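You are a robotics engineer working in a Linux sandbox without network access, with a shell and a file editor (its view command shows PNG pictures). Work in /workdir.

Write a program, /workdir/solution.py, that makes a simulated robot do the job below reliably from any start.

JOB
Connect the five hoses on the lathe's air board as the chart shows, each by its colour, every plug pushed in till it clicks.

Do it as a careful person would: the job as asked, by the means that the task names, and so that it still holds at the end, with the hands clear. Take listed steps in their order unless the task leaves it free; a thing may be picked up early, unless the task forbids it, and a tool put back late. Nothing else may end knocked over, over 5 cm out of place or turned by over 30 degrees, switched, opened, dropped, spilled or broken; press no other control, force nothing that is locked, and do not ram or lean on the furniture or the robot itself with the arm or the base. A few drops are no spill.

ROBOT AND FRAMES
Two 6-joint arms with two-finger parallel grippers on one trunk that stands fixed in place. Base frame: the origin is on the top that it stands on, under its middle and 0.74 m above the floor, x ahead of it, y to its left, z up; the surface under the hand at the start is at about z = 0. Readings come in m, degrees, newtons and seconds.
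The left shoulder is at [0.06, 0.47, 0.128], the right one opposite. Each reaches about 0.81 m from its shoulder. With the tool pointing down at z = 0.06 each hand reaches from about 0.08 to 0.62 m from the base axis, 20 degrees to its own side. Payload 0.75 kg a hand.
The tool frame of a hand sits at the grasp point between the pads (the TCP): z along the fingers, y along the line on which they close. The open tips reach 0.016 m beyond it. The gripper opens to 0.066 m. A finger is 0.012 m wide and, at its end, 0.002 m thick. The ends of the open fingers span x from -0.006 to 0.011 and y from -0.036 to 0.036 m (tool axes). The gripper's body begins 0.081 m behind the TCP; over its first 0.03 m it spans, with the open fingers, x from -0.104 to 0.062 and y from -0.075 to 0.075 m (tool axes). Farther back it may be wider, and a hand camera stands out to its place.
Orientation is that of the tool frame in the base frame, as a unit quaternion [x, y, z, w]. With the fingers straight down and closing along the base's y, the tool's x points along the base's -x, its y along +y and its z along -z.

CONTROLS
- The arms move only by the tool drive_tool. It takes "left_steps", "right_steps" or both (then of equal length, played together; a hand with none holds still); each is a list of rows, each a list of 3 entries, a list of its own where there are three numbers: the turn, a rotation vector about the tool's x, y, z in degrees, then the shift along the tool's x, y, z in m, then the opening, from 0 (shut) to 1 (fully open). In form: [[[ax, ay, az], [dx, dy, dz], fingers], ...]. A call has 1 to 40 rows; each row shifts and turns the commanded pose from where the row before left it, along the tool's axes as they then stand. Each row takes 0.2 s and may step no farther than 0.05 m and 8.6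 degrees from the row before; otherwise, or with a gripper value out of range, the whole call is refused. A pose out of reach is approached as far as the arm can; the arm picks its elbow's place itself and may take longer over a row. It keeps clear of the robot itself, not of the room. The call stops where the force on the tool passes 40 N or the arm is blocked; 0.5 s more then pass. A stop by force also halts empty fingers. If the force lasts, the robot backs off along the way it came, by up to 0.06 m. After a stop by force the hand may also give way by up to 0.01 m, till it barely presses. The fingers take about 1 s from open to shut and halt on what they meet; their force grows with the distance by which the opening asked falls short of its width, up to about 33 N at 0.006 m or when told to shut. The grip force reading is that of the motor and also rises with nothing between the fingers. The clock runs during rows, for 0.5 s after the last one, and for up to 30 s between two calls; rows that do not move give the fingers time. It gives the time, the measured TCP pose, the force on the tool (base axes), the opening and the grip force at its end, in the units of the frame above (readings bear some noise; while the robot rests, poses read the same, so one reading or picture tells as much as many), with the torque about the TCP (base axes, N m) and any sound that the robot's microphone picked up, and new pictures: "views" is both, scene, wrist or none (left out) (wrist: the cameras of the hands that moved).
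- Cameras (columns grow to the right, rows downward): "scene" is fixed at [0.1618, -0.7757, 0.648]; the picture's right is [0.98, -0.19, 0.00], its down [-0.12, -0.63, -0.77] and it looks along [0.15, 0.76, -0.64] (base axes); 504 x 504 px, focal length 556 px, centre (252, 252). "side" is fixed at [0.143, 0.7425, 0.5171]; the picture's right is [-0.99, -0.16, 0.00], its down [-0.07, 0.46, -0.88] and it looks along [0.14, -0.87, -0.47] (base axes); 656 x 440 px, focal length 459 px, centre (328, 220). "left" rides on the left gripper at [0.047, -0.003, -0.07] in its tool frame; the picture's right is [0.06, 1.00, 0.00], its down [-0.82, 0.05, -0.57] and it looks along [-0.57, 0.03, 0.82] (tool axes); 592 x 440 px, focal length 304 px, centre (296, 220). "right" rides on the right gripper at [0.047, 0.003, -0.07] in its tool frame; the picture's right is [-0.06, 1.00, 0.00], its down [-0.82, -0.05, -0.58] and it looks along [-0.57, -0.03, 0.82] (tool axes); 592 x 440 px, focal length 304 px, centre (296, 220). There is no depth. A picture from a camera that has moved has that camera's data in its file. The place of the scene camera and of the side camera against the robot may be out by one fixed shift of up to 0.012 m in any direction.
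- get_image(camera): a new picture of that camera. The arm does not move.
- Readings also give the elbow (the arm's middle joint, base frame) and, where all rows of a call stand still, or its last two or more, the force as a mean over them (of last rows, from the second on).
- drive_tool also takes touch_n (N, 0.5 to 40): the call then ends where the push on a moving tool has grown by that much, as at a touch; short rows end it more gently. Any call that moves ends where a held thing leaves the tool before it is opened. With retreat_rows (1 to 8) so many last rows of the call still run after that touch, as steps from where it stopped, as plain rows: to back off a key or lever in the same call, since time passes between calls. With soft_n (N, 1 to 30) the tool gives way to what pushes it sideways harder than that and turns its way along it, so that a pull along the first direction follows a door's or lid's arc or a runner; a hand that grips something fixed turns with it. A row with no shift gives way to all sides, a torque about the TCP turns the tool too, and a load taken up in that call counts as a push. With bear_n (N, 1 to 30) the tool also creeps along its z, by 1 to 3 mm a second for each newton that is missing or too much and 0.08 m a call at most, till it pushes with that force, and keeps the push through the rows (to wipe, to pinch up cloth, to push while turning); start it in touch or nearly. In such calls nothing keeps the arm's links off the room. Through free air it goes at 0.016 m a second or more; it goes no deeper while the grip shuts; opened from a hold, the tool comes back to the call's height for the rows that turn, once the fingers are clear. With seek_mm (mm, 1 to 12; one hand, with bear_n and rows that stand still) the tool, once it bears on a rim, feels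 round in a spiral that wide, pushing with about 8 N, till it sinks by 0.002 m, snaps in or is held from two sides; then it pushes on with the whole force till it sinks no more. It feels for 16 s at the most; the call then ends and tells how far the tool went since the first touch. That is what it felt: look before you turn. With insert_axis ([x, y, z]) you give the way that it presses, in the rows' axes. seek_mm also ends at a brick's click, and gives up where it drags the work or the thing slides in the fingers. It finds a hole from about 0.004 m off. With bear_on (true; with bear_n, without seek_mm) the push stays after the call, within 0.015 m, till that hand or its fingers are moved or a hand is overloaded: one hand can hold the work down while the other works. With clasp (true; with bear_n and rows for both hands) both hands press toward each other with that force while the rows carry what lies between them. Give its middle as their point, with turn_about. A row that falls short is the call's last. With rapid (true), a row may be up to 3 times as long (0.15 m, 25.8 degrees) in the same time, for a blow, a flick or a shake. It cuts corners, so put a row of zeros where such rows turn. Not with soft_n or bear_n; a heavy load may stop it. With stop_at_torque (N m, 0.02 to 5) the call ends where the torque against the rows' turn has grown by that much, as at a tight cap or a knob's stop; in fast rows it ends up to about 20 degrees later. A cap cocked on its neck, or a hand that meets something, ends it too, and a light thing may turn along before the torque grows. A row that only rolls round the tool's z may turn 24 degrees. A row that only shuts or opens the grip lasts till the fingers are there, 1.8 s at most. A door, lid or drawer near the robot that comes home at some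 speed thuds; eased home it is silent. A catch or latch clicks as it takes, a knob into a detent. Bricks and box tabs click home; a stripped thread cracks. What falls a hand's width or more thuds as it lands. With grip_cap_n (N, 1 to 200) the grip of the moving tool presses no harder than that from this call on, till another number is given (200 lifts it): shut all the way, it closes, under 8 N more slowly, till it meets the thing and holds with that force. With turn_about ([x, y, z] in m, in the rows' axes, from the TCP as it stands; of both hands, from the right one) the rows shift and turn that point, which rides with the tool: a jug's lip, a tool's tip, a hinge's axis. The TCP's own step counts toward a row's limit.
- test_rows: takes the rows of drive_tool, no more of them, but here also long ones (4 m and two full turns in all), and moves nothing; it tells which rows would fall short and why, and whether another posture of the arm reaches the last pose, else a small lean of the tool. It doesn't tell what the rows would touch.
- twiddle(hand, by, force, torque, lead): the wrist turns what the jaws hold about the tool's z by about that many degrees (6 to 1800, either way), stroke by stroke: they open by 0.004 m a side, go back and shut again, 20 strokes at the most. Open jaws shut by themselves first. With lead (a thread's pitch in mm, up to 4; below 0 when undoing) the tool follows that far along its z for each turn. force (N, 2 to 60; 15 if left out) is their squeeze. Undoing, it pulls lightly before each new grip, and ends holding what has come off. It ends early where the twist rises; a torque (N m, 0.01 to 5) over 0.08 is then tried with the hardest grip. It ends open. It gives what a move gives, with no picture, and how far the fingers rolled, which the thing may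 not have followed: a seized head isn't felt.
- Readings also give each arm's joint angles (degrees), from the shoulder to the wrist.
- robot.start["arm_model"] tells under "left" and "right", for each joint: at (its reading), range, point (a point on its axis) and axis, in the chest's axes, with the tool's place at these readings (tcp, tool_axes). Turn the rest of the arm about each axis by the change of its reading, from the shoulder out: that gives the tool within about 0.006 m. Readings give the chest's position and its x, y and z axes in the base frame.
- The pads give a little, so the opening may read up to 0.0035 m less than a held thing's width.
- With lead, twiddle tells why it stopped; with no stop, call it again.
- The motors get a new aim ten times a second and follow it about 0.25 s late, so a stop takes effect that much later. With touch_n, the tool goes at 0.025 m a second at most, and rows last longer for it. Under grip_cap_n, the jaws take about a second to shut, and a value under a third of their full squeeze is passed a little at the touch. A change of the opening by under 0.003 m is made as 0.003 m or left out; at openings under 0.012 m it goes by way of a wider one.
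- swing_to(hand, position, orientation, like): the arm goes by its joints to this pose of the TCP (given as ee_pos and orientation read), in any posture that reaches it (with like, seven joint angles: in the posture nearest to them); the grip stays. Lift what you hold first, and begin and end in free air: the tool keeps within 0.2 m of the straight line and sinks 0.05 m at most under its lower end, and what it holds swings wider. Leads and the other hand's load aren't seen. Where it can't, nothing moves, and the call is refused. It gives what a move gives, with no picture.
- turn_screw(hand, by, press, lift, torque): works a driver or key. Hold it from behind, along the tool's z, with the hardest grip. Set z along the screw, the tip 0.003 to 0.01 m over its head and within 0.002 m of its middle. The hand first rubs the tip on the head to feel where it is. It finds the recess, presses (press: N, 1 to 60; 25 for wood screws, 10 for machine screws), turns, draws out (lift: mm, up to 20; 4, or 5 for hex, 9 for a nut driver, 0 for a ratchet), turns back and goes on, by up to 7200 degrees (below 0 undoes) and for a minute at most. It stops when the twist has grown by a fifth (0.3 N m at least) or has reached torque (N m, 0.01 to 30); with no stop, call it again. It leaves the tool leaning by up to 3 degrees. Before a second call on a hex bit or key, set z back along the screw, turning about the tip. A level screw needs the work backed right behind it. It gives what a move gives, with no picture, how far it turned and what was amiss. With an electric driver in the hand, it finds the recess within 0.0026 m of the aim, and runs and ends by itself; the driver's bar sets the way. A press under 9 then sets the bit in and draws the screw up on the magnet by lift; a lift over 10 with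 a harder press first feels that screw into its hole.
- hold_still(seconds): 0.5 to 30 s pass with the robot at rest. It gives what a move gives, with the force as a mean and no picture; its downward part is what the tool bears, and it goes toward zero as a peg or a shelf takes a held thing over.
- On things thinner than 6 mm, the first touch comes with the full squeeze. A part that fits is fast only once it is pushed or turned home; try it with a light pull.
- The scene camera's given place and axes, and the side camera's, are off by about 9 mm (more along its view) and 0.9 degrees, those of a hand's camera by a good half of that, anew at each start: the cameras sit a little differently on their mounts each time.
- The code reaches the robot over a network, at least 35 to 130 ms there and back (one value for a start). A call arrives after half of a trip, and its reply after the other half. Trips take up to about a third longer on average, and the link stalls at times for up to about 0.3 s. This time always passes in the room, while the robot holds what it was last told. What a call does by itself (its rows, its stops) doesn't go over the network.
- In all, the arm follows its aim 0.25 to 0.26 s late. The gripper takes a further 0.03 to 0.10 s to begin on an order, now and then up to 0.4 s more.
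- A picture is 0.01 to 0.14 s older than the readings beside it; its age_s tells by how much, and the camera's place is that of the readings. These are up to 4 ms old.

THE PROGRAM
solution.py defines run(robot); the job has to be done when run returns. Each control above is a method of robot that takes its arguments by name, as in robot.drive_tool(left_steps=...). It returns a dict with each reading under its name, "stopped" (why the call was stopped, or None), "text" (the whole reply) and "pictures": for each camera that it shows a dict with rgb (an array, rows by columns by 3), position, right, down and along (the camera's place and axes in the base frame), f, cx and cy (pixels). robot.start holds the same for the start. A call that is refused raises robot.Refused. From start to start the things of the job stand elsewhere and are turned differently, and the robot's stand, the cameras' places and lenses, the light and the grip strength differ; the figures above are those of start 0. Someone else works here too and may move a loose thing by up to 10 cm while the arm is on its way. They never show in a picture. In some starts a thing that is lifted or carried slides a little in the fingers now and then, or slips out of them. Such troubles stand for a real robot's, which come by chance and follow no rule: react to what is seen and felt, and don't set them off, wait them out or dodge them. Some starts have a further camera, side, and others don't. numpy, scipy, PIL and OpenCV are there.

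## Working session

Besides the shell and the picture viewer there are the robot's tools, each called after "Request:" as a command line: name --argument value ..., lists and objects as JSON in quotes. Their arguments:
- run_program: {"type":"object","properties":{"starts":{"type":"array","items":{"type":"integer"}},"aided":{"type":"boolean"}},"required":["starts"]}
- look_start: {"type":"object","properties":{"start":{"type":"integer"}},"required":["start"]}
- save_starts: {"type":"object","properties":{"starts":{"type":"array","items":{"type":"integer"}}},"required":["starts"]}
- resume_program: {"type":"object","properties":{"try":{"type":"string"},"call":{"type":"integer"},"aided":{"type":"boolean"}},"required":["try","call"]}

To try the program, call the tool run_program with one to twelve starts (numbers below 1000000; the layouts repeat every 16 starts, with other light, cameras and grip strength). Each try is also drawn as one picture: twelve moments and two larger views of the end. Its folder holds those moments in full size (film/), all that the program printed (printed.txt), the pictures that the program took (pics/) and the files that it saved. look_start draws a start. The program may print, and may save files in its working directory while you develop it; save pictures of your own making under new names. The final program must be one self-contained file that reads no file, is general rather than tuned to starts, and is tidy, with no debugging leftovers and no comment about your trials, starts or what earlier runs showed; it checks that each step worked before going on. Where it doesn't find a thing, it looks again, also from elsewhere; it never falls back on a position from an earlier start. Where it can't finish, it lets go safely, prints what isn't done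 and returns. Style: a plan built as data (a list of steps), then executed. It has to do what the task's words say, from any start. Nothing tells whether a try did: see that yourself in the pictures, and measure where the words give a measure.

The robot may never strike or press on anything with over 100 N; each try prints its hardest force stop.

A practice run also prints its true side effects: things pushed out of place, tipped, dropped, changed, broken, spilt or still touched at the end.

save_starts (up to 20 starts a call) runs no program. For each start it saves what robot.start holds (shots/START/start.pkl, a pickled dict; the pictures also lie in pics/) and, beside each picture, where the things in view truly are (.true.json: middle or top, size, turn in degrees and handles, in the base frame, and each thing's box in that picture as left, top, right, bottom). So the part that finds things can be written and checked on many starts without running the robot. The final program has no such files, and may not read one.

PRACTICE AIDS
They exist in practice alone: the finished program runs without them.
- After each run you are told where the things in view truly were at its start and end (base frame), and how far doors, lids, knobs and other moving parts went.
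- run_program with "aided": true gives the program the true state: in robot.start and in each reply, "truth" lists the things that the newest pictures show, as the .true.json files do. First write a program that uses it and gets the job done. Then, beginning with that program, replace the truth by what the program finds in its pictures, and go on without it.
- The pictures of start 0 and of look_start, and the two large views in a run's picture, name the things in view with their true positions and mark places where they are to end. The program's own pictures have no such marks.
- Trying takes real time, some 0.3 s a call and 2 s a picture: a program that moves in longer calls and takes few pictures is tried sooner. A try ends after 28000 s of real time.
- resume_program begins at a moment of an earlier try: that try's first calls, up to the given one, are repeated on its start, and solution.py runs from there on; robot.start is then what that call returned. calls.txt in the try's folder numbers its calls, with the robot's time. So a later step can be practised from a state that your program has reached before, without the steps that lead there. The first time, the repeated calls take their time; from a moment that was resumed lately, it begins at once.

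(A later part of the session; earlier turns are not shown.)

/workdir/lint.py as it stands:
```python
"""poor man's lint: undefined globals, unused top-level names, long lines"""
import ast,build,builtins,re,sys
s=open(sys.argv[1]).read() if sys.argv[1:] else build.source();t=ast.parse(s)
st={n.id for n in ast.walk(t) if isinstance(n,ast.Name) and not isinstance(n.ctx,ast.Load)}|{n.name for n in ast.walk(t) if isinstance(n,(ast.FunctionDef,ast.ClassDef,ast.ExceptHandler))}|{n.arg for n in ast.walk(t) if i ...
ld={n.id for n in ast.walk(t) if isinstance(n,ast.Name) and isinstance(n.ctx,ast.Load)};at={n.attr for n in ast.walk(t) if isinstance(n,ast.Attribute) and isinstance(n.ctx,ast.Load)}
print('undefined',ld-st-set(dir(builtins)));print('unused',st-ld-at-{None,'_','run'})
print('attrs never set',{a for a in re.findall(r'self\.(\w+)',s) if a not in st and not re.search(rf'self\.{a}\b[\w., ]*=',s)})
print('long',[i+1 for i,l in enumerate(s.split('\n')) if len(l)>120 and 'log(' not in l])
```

Request:
run_program --starts '[640001,651203,662404,673608,684800,696002,707205,718406,729607,740809,752010,763211]'

```text
start 640001: the program ran to its end; ended at 686 s after 446 calls; force stops 0; side effects: none; picture: runs/040_start640001/film.png
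truly, at the start (base frame, m): blue hose middle [0.194, 0.101, 0.004]; blue hose plug middle [0.213, 0.271, 0.007], turned -125.0 degrees; blue hose plug middle [0.167, -0.068, 0.007], turned -126.0 degrees; yellow hose middle [0.233, 0.165, 0.006]; yellow hose plug middle [0.285, 0.328, 0.007], turned -131.0 degrees; yellow hose plug middle [0.157, 0.013, 0.008], turned 61.0 degrees; white hose middle [0.35, -0.12, 0.012]; white hose plug middle [0.392, 0.041, 0.008], turned 175.0 degrees; white hose plug middle [0.254, -0.256, 0.008], turned -43.0 degrees; red hose middle [0.308, -0.189, 0.004]; red hose plug middle [0.31, -0.018, 0.007], turned -130.0 degrees; red hose plug middle [0.306, -0.36, 0.007], turned -120.0 degrees; green hose middle [0.343, -0.307, 0.005]; green hose plug middle [0.351, -0.137, 0.007], turned 177.0 degrees; green hose plug middle [0.329, -0.478, 0.007], turned -6.0 degrees; hose chart middle [0.644, -0.06, 0.193], turned -90.0 degrees
truly, at the end (base frame, m): blue hose middle [0.334, 0.156, 0.035]; blue hose plug middle [0.42, 0.075, 0.046], turned -161.0 degrees; blue hose plug middle [0.419, 0.23, 0.046], turned 26.0 degrees; yellow hose middle [0.331, 0.092, 0.038]; yellow hose plug middle [0.419, 0.025, 0.046], turned -177.0 degrees; yellow hose plug middle [0.42, 0.15, 0.046], turned -86.0 degrees; white hose middle [0.327, -0.056, 0.037]; white hose plug middle [0.419, -0.025, 0.046], turned 90.0 degrees; white hose plug middle [0.419, -0.095, 0.046], turned 90.0 degrees; red hose middle [0.331, -0.21, 0.04]; red hose plug middle [0.419, -0.145, 0.046], turned 86.0 degrees; red hose plug middle [0.419, -0.28, 0.046], turned 92.0 degrees; green hose middle [0.334, -0.27, 0.036]; green hose plug middle [0.42, -0.195, 0.046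], turned 93.0 degrees; green hose plug middle [0.419, -0.35, 0.046], turned 54.0 degrees; black filter knob middle [0.1, 0.71, 0.159], turned -90.0 degrees

start 651203: the program ran to its end; ended at 714 s after 458 calls; force stops 1, the hardest at 40 N; side effects: none; picture: runs/040_start651203/film.png
truly, at the start (base frame, m): blue hose middle [0.201, 0.141, 0.004]; blue hose plug middle [0.239, 0.307, 0.007], turned -140.0 degrees; blue hose plug middle [0.162, -0.026, 0.007], turned -127.0 degrees; yellow hose middle [0.371, 0.041, 0.004]; yellow hose plug middle [0.379, 0.212, 0.007], turned -123.0 degrees; yellow hose plug middle [0.364, -0.13, 0.007], turned -127.0 degrees; white hose middle [0.315, -0.05, 0.004]; white hose plug middle [0.327, 0.121, 0.007], turned -128.0 degrees; white hose plug middle [0.302, -0.22, 0.007], turned -126.0 degrees; red hose middle [0.227, -0.269, 0.004]; red hose plug middle [0.234, -0.099, 0.007], turned -131.0 degrees; red hose plug middle [0.219, -0.44, 0.007], turned -121.0 degrees; green hose middle [0.306, -0.319, 0.004]; green hose plug middle [0.274, -0.151, 0.007], turned -113.0 degrees; green hose plug middle [0.337, -0.488, 0.007], turned -111.0 degrees; hose chart middle [0.644, -0.06, 0.193], turned -90.0 degrees
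truly, at the end (base frame, m): blue hose middle [0.333, 0.156, 0.039]; blue hose plug middle [0.419, 0.075, 0.046], turned -91.0 degrees; blue hose plug middle [0.419, 0.23, 0.046], turned 3.0 degrees; yellow hose middle [0.332, 0.091, 0.035]; yellow hose plug middle [0.419, 0.15, 0.046], turned -92.0 degrees; yellow hose plug middle [0.42, 0.025, 0.046], turned -86.0 degrees; white hose middle [0.328, -0.058, 0.035]; white hose plug middle [0.42, -0.025, 0.046], turned 131.0 degrees; white hose plug middle [0.419, -0.095, 0.046], turned -63.0 degrees; red hose middle [0.332, -0.211, 0.038]; red hose plug middle [0.42, -0.145, 0.046], turned 90.0 degrees; red hose plug middle [0.42, -0.28, 0.046], turned 89.0 degrees; green hose middle [0.334, -0.27, 0.035]; green hose plug middle [0.419, -0.35, 0.046], turned -102.0 degrees; green hose plug middle [0.419, -0.195, 0.046], turned -77.0 degrees; black filter knob middle [0.1, 0.71, 0.159], turned -90.0 degrees

start 662404: the program ran to its end; ended at 671 s after 442 calls; force stops 0; side effects: none; picture: runs/040_start662404/film.png
truly, at the start (base frame, m): blue hose middle [0.354, 0.083, 0.004]; blue hose plug middle [0.339, 0.253, 0.007], turned -129.0 degrees; blue hose plug middle [0.369, -0.088, 0.007], turned -120.0 degrees; yellow hose middle [0.19, 0.034, 0.004]; yellow hose plug middle [0.194, 0.205, 0.007], turned -126.0 degrees; yellow hose plug middle [0.188, -0.137, 0.007], turned -119.0 degrees; white hose middle [0.381, -0.081, 0.004]; white hose plug middle [0.367, 0.089, 0.007], turned -118.0 degrees; white hose plug middle [0.394, -0.252, 0.007], turned -116.0 degrees; red hose middle [0.24, -0.208, 0.004]; red hose plug middle [0.274, -0.041, 0.007], turned -151.0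 degrees; red hose plug middle [0.224, -0.378, 0.007], turned -103.0 degrees; green hose middle [0.313, -0.222, 0.004]; green hose plug middle [0.302, -0.051, 0.007], turned -119.0 degrees; green hose plug middle [0.324, -0.393, 0.007], turned -117.0 degrees; hose chart middle [0.643, -0.056, 0.193], turned -90.0 degrees
truly, at the end (base frame, m): blue hose middle [0.334, 0.156, 0.036]; blue hose plug middle [0.419, 0.23, 0.046], turned -106.0 degrees; blue hose plug middle [0.42, 0.075, 0.046], turned 68.0 degrees; yellow hose middle [0.331, 0.092, 0.039]; yellow hose plug middle [0.419, 0.025, 0.046], turned -97.0 degrees; yellow hose plug middle [0.42, 0.15, 0.046], turned -68.0 degrees; white hose middle [0.328, -0.055, 0.036]; white hose plug middle [0.42, -0.095, 0.046], turned -90.0 degrees; white hose plug middle [0.419, -0.025, 0.046], turned -90.0 degrees; red hose middle [0.332, -0.21, 0.04]; red hose plug middle [0.419, -0.28, 0.046], turned 81.0 degrees; red hose plug middle [0.42, -0.145, 0.046], turned -143.0 degrees; green hose middle [0.334, -0.27, 0.036]; green hose plug middle [0.42, -0.195, 0.046], turned 108.0 degrees; green hose plug middle [0.42, -0.35, 0.046], turned 78.0 degrees; black filter knob middle [0.1, 0.71, 0.159], turned -90.0 degrees

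start 673608: the program ran to its end; ended at 681 s after 445 calls; force stops 0; side effects: none; picture: runs/040_start673608/film.png
truly, at the start (base frame, m): blue hose middle [0.209, 0.19, 0.004]; blue hose plug middle [0.19, 0.36, 0.007], turned -121.0 degrees; blue hose plug middle [0.227, 0.02, 0.007], turned -108.0 degrees; yellow hose middle [0.34, 0.162, 0.004]; yellow hose plug middle [0.39, 0.325, 0.007], turned -137.0 degrees; yellow hose plug middle [0.29, -0.002, 0.007], turned -141.0 degrees; white hose middle [0.329, -0.074, 0.004]; white hose plug middle [0.347, 0.095, 0.007], turned 175.0 degrees; white hose plug middle [0.294, -0.241, 0.009], turned -13.0 degrees; red hose middle [0.23, -0.225, 0.004]; red hose plug middle [0.207, -0.055, 0.007], turned -121.0 degrees; red hose plug middle [0.252, -0.394, 0.007], turned -111.0 degrees; green hose middle [0.365, -0.285, 0.005]; green hose plug middle [0.29, -0.132, 0.008], turned 138.0 degrees; green hose plug middle [0.424, -0.445, 0.007], turned -34.0 degrees; hose chart middle [0.644, -0.06, 0.193], turned -90.0 degrees
truly, at the end (base frame, m): blue hose middle [0.334, 0.156, 0.039]; blue hose plug middle [0.42, 0.075, 0.046], turned 97.0 degrees; blue hose plug middle [0.42, 0.23, 0.046], turned 81.0 degrees; yellow hose middle [0.332, 0.091, 0.034]; yellow hose plug middle [0.42, 0.15, 0.046], turned -93.0 degrees; yellow hose plug middle [0.419, 0.025, 0.046], turned -86.0 degrees; white hose middle [0.327, -0.059, 0.04]; white hose plug middle [0.419, -0.025, 0.046], turned 90.0 degrees; white hose plug middle [0.42, -0.095, 0.046], turned 91.0 degrees; red hose middle [0.332, -0.21, 0.039]; red hose plug middle [0.42, -0.145, 0.046], turned 67.0 degrees; red hose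 plug middle [0.42, -0.28, 0.046], turned -47.0 degrees; green hose middle [0.335, -0.27, 0.035]; green hose plug middle [0.419, -0.195, 0.046], turned 144.0 degrees; green hose plug middle [0.42, -0.35, 0.046], turned -19.0 degrees; run capacitor middle [0.45, -0.735, 0.044], turned -90.0 degrees

start 684800: the program ran to its end; ended at 673 s after 434 calls; force stops 0; side effects: none; picture: runs/040_start684800/film.png
truly, at the start (base frame, m): blue hose middle [0.181, 0.119, 0.004]; blue hose plug middle [0.181, 0.29, 0.007], turned -127.0 degrees; blue hose plug middle [0.181, -0.052, 0.007], turned -114.0 degrees; yellow hose middle [0.293, 0.143, 0.004]; yellow hose plug middle [0.313, 0.312, 0.007], turned -128.0 degrees; yellow hose plug middle [0.273, -0.027, 0.007], turned -132.0 degrees; white hose middle [0.345, -0.07, 0.004]; white hose plug middle [0.306, 0.096, 0.007], turned -110.0 degrees; white hose plug middle [0.385, -0.237, 0.007], turned -108.0 degrees; red hose middle [0.179, -0.213, 0.004]; red hose plug middle [0.139, -0.047, 0.007], turned -115.0 degrees; red hose plug middle [0.219, -0.38, 0.007], turned -105.0 degrees; green hose middle [0.263, -0.239, 0.004]; green hose plug middle [0.233, -0.07, 0.007], turned -114.0 degrees; green hose plug middle [0.292, -0.407, 0.007], turned -112.0 degrees; hose chart middle [0.644, -0.06, 0.193], turned -90.0 degrees
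truly, at the end (base frame, m): blue hose middle [0.334, 0.156, 0.039]; blue hose plug middle [0.419, 0.075, 0.046], turned -96.0 degrees; blue hose plug middle [0.42, 0.23, 0.046], turned 22.0 degrees; yellow hose middle [0.331, 0.091, 0.035]; yellow hose plug middle [0.419, 0.15, 0.046], turned -118.0 degrees; yellow hose plug middle [0.419, 0.025, 0.046], turned -36.0 degrees; white hose middle [0.328, -0.057, 0.037]; white hose plug middle [0.419, -0.025, 0.046], turned -92.0 degrees; white hose plug middle [0.42, -0.095, 0.046], turned -88.0 degrees; red hose middle [0.332, -0.21, 0.036]; red hose plug middle [0.42, -0.28, 0.046], turned 112.0 degrees; red hose plug middle [0.419, -0.145, 0.046], turned 68.0 degrees; green hose middle [0.334, -0.27, 0.039]; green hose plug middle [0.42, -0.195, 0.046], turned 90.0 degrees; green hose plug middle [0.419, -0.35, 0.046], turned 82.0 degrees; black filter knob middle [0.1, 0.71, 0.159], turned -90.0 degrees

start 696002: the program ran to its end; ended at 662 s after 435 calls; force stops 0; side effects: none; picture: runs/040_start696002/film.png
truly, at the start (base frame, m): blue hose middle [0.063, 0.131, 0.004]; blue hose plug middle [0.045, 0.301, 0.007], turned -121.0 degrees; blue hose plug middle [0.081, -0.039, 0.007], turned -108.0 degrees; yellow hose middle [0.239, 0.151, 0.004]; yellow hose plug middle [0.228, 0.322, 0.007], turned -116.0 degrees; yellow hose plug middle [0.251, -0.02, 0.007], turned -120.0 degrees; white hose middle [0.272, -0.077, 0.004]; white hose plug middle [0.289, 0.094, 0.007], turned -134.0 degrees; white hose plug middle [0.254, -0.247, 0.007], turned -132.0 degrees; red hose middle [0.199, -0.186, 0.004]; red hose plug middle [0.201, -0.016, 0.007], turned -132.0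 degrees; red hose plug middle [0.203, -0.357, 0.007], turned -161.0 degrees; green hose middle [0.204, -0.279, 0.007]; green hose plug middle [0.245, -0.114, 0.008], turned 68.0 degrees; green hose plug middle [0.185, -0.449, 0.007], turned -116.0 degrees; hose chart middle [0.544, -0.06, 0.193], turned -90.0 degrees
truly, at the end (base frame, m): blue hose middle [0.233, 0.157, 0.038]; blue hose plug middle [0.319, 0.23, 0.046], turned -95.0 degrees; blue hose plug middle [0.319, 0.076, 0.046], turned -92.0 degrees; yellow hose middle [0.231, 0.092, 0.034]; yellow hose plug middle [0.319, 0.15, 0.046], turned -112.0 degrees; yellow hose plug middle [0.319, 0.025, 0.046], turned -66.0 degrees; white hose middle [0.228, -0.056, 0.038]; white hose plug middle [0.32, -0.095, 0.046], turned -89.0 degrees; white hose plug middle [0.32, -0.025, 0.046], turned -93.0 degrees; red hose middle [0.233, -0.209, 0.036]; red hose plug middle [0.32, -0.28, 0.046], turned -103.0 degrees; red hose plug middle [0.32, -0.145, 0.046], turned -96.0 degrees; green hose middle [0.234, -0.27, 0.039]; green hose plug middle [0.32, -0.35, 0.046], turned -123.0 degrees; green hose plug middle [0.32, -0.195, 0.046], turned -97.0 degrees; g clamp middle [0.55, 0.4, 0.013], turned -105.0 degrees

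start 707205: the program ran to its end; ended at 669 s after 443 calls; force stops 0; side effects: none; picture: runs/040_start707205/film.png
truly, at the start (base frame, m): blue hose middle [0.126, 0.055, 0.005]; blue hose plug middle [0.068, 0.216, 0.008], turned 20.0 degrees; blue hose plug middle [0.188, -0.105, 0.008], turned -163.0 degrees; yellow hose middle [0.328, 0.215, 0.004]; yellow hose plug middle [0.373, 0.38, 0.007], turned -135.0 degrees; yellow hose plug middle [0.282, 0.05, 0.007], turned -139.0 degrees; white hose middle [0.375, 0.032, 0.004]; white hose plug middle [0.348, 0.2, 0.007], turned -124.0 degrees; white hose plug middle [0.399, -0.137, 0.007], turned -124.0 degrees; red hose middle [0.167, -0.173, 0.004]; red hose plug middle [0.188, -0.004, 0.007], turned -128.0 degrees; red hose plug middle [0.145, -0.343, 0.007], turned -123.0 degrees; green hose middle [0.313, -0.187, 0.004]; green hose plug middle [0.362, -0.023, 0.007], turned -141.0 degrees; green hose plug middle [0.264, -0.351, 0.007], turned -134.0 degrees; hose chart middle [0.644, -0.06, 0.193], turned -90.0 degrees
truly, at the end (base frame, m): blue hose middle [0.334, 0.153, 0.042]; blue hose plug middle [0.42, 0.075, 0.046], turned 90.0 degrees; blue hose plug middle [0.419, 0.23, 0.046], turned 90.0 degrees; yellow hose middle [0.331, 0.091, 0.036]; yellow hose plug middle [0.419, 0.025, 0.046], turned 122.0 degrees; yellow hose plug middle [0.419, 0.15, 0.046], turned 20.0 degrees; white hose middle [0.327, -0.058, 0.038]; white hose plug middle [0.419, -0.025, 0.046], turned -89.0 degrees; white hose plug middle [0.419, -0.096, 0.046], turned -88.0 degrees; red hose middle [0.331, -0.21, 0.039]; red hose plug middle [0.419, -0.28, 0.046], turned 93.0 degrees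; red hose plug middle [0.419, -0.145, 0.046], turned 93.0 degrees; green hose middle [0.334, -0.27, 0.035]; green hose plug middle [0.42, -0.195, 0.046], turned 102.0 degrees; green hose plug middle [0.419, -0.35, 0.046], turned 7.0 degrees; teal bowl guard middle [0.1, 0.71, 0.108], turned -90.0 degrees

start 718406: the program ran to its end; ended at 719 s after 474 calls; force stops 1, the hardest at 40 N; side effects: none; picture: runs/040_start718406/film.png
truly, at the start (base frame, m): blue hose middle [0.173, 0.044, 0.006]; blue hose plug middle [0.185, 0.215, 0.008], turned 175.0 degrees; blue hose plug middle [0.158, -0.126, 0.008], turned -4.0 degrees; yellow hose middle [0.3, 0.14, 0.004]; yellow hose plug middle [0.33, 0.308, 0.007], turned -131.0 degrees; yellow hose plug middle [0.271, -0.028, 0.007], turned -135.0 degrees; white hose middle [0.353, -0.06, 0.004]; white hose plug middle [0.318, 0.108, 0.007], turned -112.0 degrees; white hose plug middle [0.388, -0.227, 0.007], turned -110.0 degrees; red hose middle [0.167, -0.171, 0.004]; red hose plug middle [0.118, -0.008, 0.007], turned -125.0 degrees; red hose plug middle [0.236, -0.327, 0.007], turned -86.0 degrees; green hose middle [0.177, -0.161, 0.007]; green hose plug middle [0.204, 0.008, 0.007], turned 170.0 degrees; green hose plug middle [0.139, -0.327, 0.007], turned -13.0 degrees; hose chart middle [0.64, -0.05, 0.193], turned -89.0 degrees
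truly, at the end (base frame, m): blue hose middle [0.334, 0.156, 0.039]; blue hose plug middle [0.419, 0.23, 0.046], turned 92.0 degrees; blue hose plug middle [0.419, 0.075, 0.046], turned 89.0 degrees; yellow hose middle [0.331, 0.092, 0.035]; yellow hose plug middle [0.419, 0.15, 0.046], turned -167.0 degrees; yellow hose plug middle [0.419, 0.025, 0.046], turned 9.0 degrees; white hose middle [0.328, -0.057, 0.037]; white hose plug middle [0.42, -0.095, 0.046], turned -90.0 degrees; white hose plug middle [0.419, -0.025, 0.046], turned -91.0 degrees; red hose middle [0.332, -0.209, 0.036]; red hose plug middle [0.419, -0.28, 0.046], turned -101.0 degrees; red hose plug middle [0.42, -0.145, 0.046], turned 168.0 degrees; green hose middle [0.333, -0.27, 0.039]; green hose plug middle [0.419, -0.35, 0.046], turned 123.0 degrees; green hose plug middle [0.419, -0.195, 0.046], turned 58.0 degrees; black filter knob middle [0.1, 0.71, 0.159], turned -90.0 degrees

start 729607: the program ran to its end; ended at 702 s after 480 calls; force stops 0; side effects: none; picture: runs/040_start729607/film.png
truly, at the start (base frame, m): blue hose middle [0.373, 0.241, 0.007]; blue hose plug middle [0.318, 0.402, 0.007], turned 24.0 degrees; blue hose plug middle [0.41, 0.074, 0.007], turned -175.0 degrees; yellow hose middle [0.339, 0.224, 0.004]; yellow hose plug middle [0.401, 0.384, 0.007], turned -153.0 degrees; yellow hose plug middle [0.281, 0.063, 0.007], turned -138.0 degrees; white hose middle [0.33, -0.175, 0.004]; white hose plug middle [0.31, -0.005, 0.007], turned -117.0 degrees; white hose plug middle [0.349, -0.345, 0.007], turned -115.0 degrees; red hose middle [0.364, -0.276, 0.004]; red hose plug middle [0.371, -0.105, 0.007], turned -131.0 degrees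; red hose plug middle [0.357, -0.447, 0.007], turned -121.0 degrees; green hose middle [0.284, -0.268, 0.004]; green hose plug middle [0.303, -0.098, 0.007], turned -130.0 degrees; green hose plug middle [0.266, -0.438, 0.007], turned -128.0 degrees; hose chart middle [0.641, -0.071, 0.193], turned -89.0 degrees
truly, at the end (base frame, m): blue hose middle [0.335, 0.153, 0.037]; blue hose plug middle [0.419, 0.23, 0.046], turned -90.0 degrees; blue hose plug middle [0.42, 0.075, 0.046], turned -90.0 degrees; yellow hose middle [0.331, 0.092, 0.038]; yellow hose plug middle [0.419, 0.15, 0.046], turned 133.0 degrees; yellow hose plug middle [0.419, 0.025, 0.046], turned -57.0 degrees; white hose middle [0.328, -0.057, 0.037]; white hose plug middle [0.419, -0.095, 0.046], turned 130.0 degrees; white hose plug middle [0.419, -0.025, 0.046], turned 128.0 degrees; red hose middle [0.332, -0.21, 0.035]; red hose plug middle [0.419, -0.145, 0.046], turned -137.0 degrees; red hose plug middle [0.42, -0.28, 0.046], turned -78.0 degrees; green hose middle [0.333, -0.27, 0.038]; green hose plug middle [0.419, -0.195, 0.046], turned 98.0 degrees; green hose plug middle [0.419, -0.35, 0.046], turned -40.0 degrees; black filter knob middle [0.1, 0.71, 0.159], turned -90.0 degrees

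start 740809: the program ran to its end; ended at 669 s after 428 calls; force stops 0; side effects: none; picture: runs/040_start740809/film.png
truly, at the start (base frame, m): blue hose middle [0.22, 0.229, 0.004]; blue hose plug middle [0.267, 0.393, 0.007], turned -143.0 degrees; blue hose plug middle [0.173, 0.064, 0.007], turned -130.0 degrees; yellow hose middle [0.306, 0.183, 0.004]; yellow hose plug middle [0.367, 0.343, 0.007], turned -143.0 degrees; yellow hose plug middle [0.244, 0.024, 0.007], turned -142.0 degrees; white hose middle [0.312, -0.072, 0.005]; white hose plug middle [0.354, 0.093, 0.008], turned -4.0 degrees; white hose plug middle [0.278, -0.24, 0.008], turned 160.0 degrees; red hose middle [0.19, -0.271, 0.004]; red hose plug middle [0.195, -0.1, 0.007], turned -130.0 degrees; red hose plug middle [0.185, -0.442, 0.007], turned -120.0 degrees; green hose middle [0.248, -0.223, 0.004]; green hose plug middle [0.256, -0.052, 0.007], turned -131.0 degrees; green hose plug middle [0.241, -0.394, 0.007], turned -123.0 degrees; hose chart middle [0.594, -0.06, 0.193], turned -90.0 degrees
truly, at the end (base frame, m): blue hose middle [0.284, 0.156, 0.038]; blue hose plug middle [0.37, 0.075, 0.046], turned -147.0 degrees; blue hose plug middle [0.369, 0.23, 0.046], turned -52.0 degrees; yellow hose middle [0.281, 0.091, 0.035]; yellow hose plug middle [0.37, 0.025, 0.046], turned 108.0 degrees; yellow hose plug middle [0.369, 0.15, 0.046], turned -49.0 degrees; white hose middle [0.278, -0.062, 0.041]; white hose plug middle [0.369, -0.025, 0.046], turned -86.0 degrees; white hose plug middle [0.369, -0.095, 0.046], turned -91.0 degrees; red hose middle [0.282, -0.21, 0.039]; red hose plug middle [0.369, -0.28, 0.046], turned 77.0 degrees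; red hose plug middle [0.37, -0.145, 0.046], turned -77.0 degrees; green hose middle [0.284, -0.27, 0.036]; green hose plug middle [0.369, -0.195, 0.046], turned 120.0 degrees; green hose plug middle [0.37, -0.35, 0.046], turned 7.0 degrees; black filter knob middle [0.05, 0.71, 0.159], turned -90.0 degrees

start 752010: the program ran to its end; ended at 722 s after 488 calls; force stops 0; side effects: none; picture: runs/040_start752010/film.png
truly, at the start (base frame, m): blue hose middle [0.132, 0.081, 0.004]; blue hose plug middle [0.153, 0.25, 0.007], turned -134.0 degrees; blue hose plug middle [0.11, -0.089, 0.007], turned -121.0 degrees; yellow hose middle [0.197, 0.072, 0.005]; yellow hose plug middle [0.204, 0.243, 0.007], turned -3.0 degrees; yellow hose plug middle [0.198, -0.099, 0.008], turned 171.0 degrees; white hose middle [0.397, -0.098, 0.004]; white hose plug middle [0.4, 0.073, 0.007], turned -125.0 degrees; white hose plug middle [0.394, -0.269, 0.007], turned -123.0 degrees; red hose middle [0.168, -0.165, 0.004]; red hose plug middle [0.217, -0.001, 0.008], turned -23.0 degrees; red hose plug middle [0.123, -0.33, 0.007], turned 165.0 degrees; green hose middle [0.244, -0.259, 0.004]; green hose plug middle [0.3, -0.098, 0.007], turned -143.0 degrees; green hose plug middle [0.188, -0.421, 0.007], turned -141.0 degrees; hose chart middle [0.644, -0.06, 0.193], turned -90.0 degrees
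truly, at the end (base frame, m): blue hose middle [0.334, 0.156, 0.039]; blue hose plug middle [0.42, 0.23, 0.046], turned -169.0 degrees; blue hose plug middle [0.42, 0.075, 0.046], turned 102.0 degrees; yellow hose middle [0.331, 0.091, 0.035]; yellow hose plug middle [0.419, 0.15, 0.046], turned -94.0 degrees; yellow hose plug middle [0.419, 0.025, 0.046], turned -89.0 degrees; white hose middle [0.328, -0.057, 0.037]; white hose plug middle [0.419, -0.025, 0.046], turned 39.0 degrees; white hose plug middle [0.42, -0.095, 0.046], turned 84.0 degrees; red hose middle [0.332, -0.21, 0.036]; red hose plug middle [0.42, -0.28, 0.046], turned 97.0 degrees; red hose plug middle [0.419, -0.145, 0.046], turned 86.0 degrees; green hose middle [0.333, -0.271, 0.04]; green hose plug middle [0.419, -0.195, 0.046], turned 90.0 degrees; green hose plug middle [0.419, -0.35, 0.046], turned 90.0 degrees; black filter knob middle [0.1, 0.71, 0.159], turned -90.0 degrees

start 763211: the program ran to its end; ended at 704 s after 449 calls; force stops 0; side effects: none; picture: runs/040_start763211/film.png
truly, at the start (base frame, m): blue hose middle [0.204, 0.034, 0.004]; blue hose plug middle [0.251, 0.198, 0.007], turned -143.0 degrees; blue hose plug middle [0.156, -0.13, 0.007], turned -130.0 degrees; yellow hose middle [0.288, 0.156, 0.004]; yellow hose plug middle [0.269, 0.326, 0.007], turned -115.0 degrees; yellow hose plug middle [0.306, -0.014, 0.007], turned -119.0 degrees; white hose middle [0.347, -0.052, 0.004]; white hose plug middle [0.369, 0.118, 0.007], turned -131.0 degrees; white hose plug middle [0.325, -0.222, 0.007], turned -129.0 degrees; red hose middle [0.216, -0.246, 0.004]; red hose plug middle [0.251, -0.079, 0.007], turned -141.0 degrees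; red hose plug middle [0.182, -0.414, 0.007], turned -131.0 degrees; green hose middle [0.383, -0.32, 0.004]; green hose plug middle [0.369, -0.149, 0.007], turned -119.0 degrees; green hose plug middle [0.398, -0.49, 0.007], turned -117.0 degrees; hose chart middle [0.644, -0.067, 0.193], turned -89.0 degrees
truly, at the end (base frame, m): blue hose middle [0.334, 0.157, 0.038]; blue hose plug middle [0.42, 0.075, 0.046], turned -97.0 degrees; blue hose plug middle [0.419, 0.23, 0.046], turned -72.0 degrees; yellow hose middle [0.331, 0.091, 0.035]; yellow hose plug middle [0.419, 0.15, 0.046], turned -100.0 degrees; yellow hose plug middle [0.419, 0.025, 0.046], turned -17.0 degrees; white hose middle [0.328, -0.057, 0.035]; white hose plug middle [0.42, -0.025, 0.046], turned -115.0 degrees; white hose plug middle [0.419, -0.096, 0.046], turned -68.0 degrees; red hose middle [0.332, -0.21, 0.039]; red hose plug middle [0.419, -0.28, 0.046], turned 73.0 degrees; red hose plug middle [0.42, -0.145, 0.046], turned -101.0 degrees; green hose middle [0.334, -0.27, 0.036]; green hose plug middle [0.419, -0.195, 0.046], turned 90.0 degrees; green hose plug middle [0.42, -0.35, 0.046], turned 65.0 degrees; clear filter bowl middle [0.1, 0.71, 0.09], turned -90.0 degrees
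```

```bash
cd /workdir; for d in runs/040_*; do cmp -s solution.py $d/solution.py && s=same || s=DIFFERENT; echo "$d $s printed:[$(cat $d/printed.txt)]"; done; python3 lint.py solution.py; grep -nE "open\(|pickle|truth|log\(|start [0-9]" solution.py; grep -n "^import\|^from" solution.py
```

```text
runs/040_start640001 same printed:[]
runs/040_start651203 same printed:[]
runs/040_start662404 same printed:[]
runs/040_start673608 same printed:[]
runs/040_start684800 same printed:[]
runs/040_start696002 same printed:[]
runs/040_start707205 same printed:[]
runs/040_start718406 same printed:[]
runs/040_start729607 same printed:[]
runs/040_start740809 same printed:[]
runs/040_start752010 same printed:[]
runs/040_start763211 same printed:[]
undefined set()
unused {'__init__'}
attrs never set set()
long []
9:import itertools
10:from dataclasses import dataclass, replace
11:from functools import cached_property
13:import cv2
14:import numpy as np
15:from scipy import ndimage
16:from scipy.spatial.transform import Rotation
```

View /workdir/runs/040_start718406/film.png

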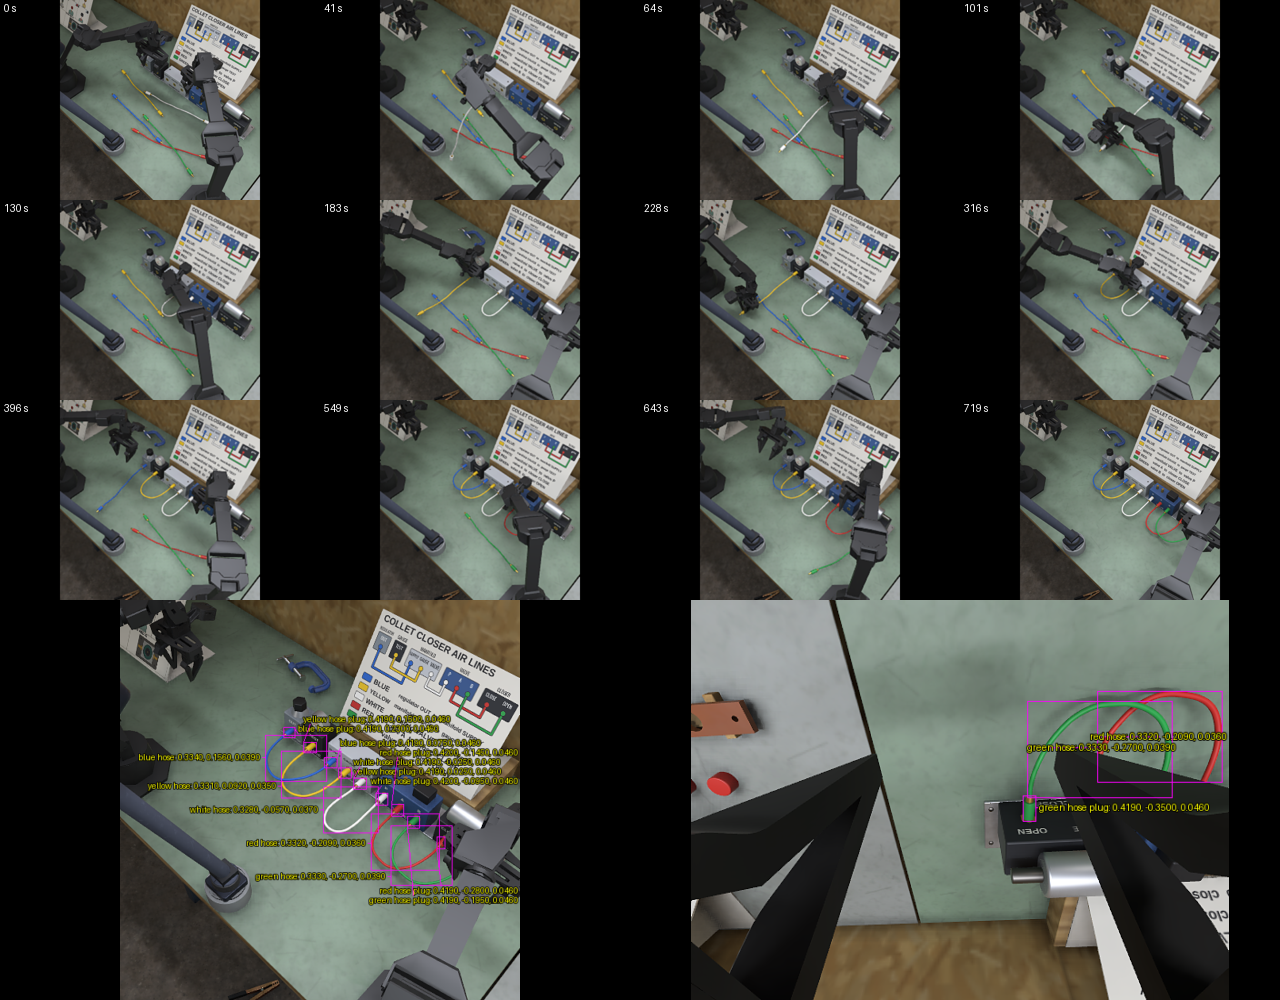

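```bash
cd /workdir && cmp solution.py sol_040.py && echo "identical to sol_040.py" && python3 -m py_compile solution.py && echo compiles && wc -l solution.py && grep -nE "open\(|truth|pickle|imwrite|np\.load|np\.save" solution.py; ls -d */040_* 2>/dev/null | head -20
```

```text
identical to sol_040.py
compiles
1648 solution.py
runs/040_start640001
runs/040_start651203
runs/040_start662404
runs/040_start673608
runs/040_start684800
runs/040_start696002
runs/040_start707205
runs/040_start718406
runs/040_start729607
runs/040_start740809
runs/040_start752010
runs/040_start763211
```

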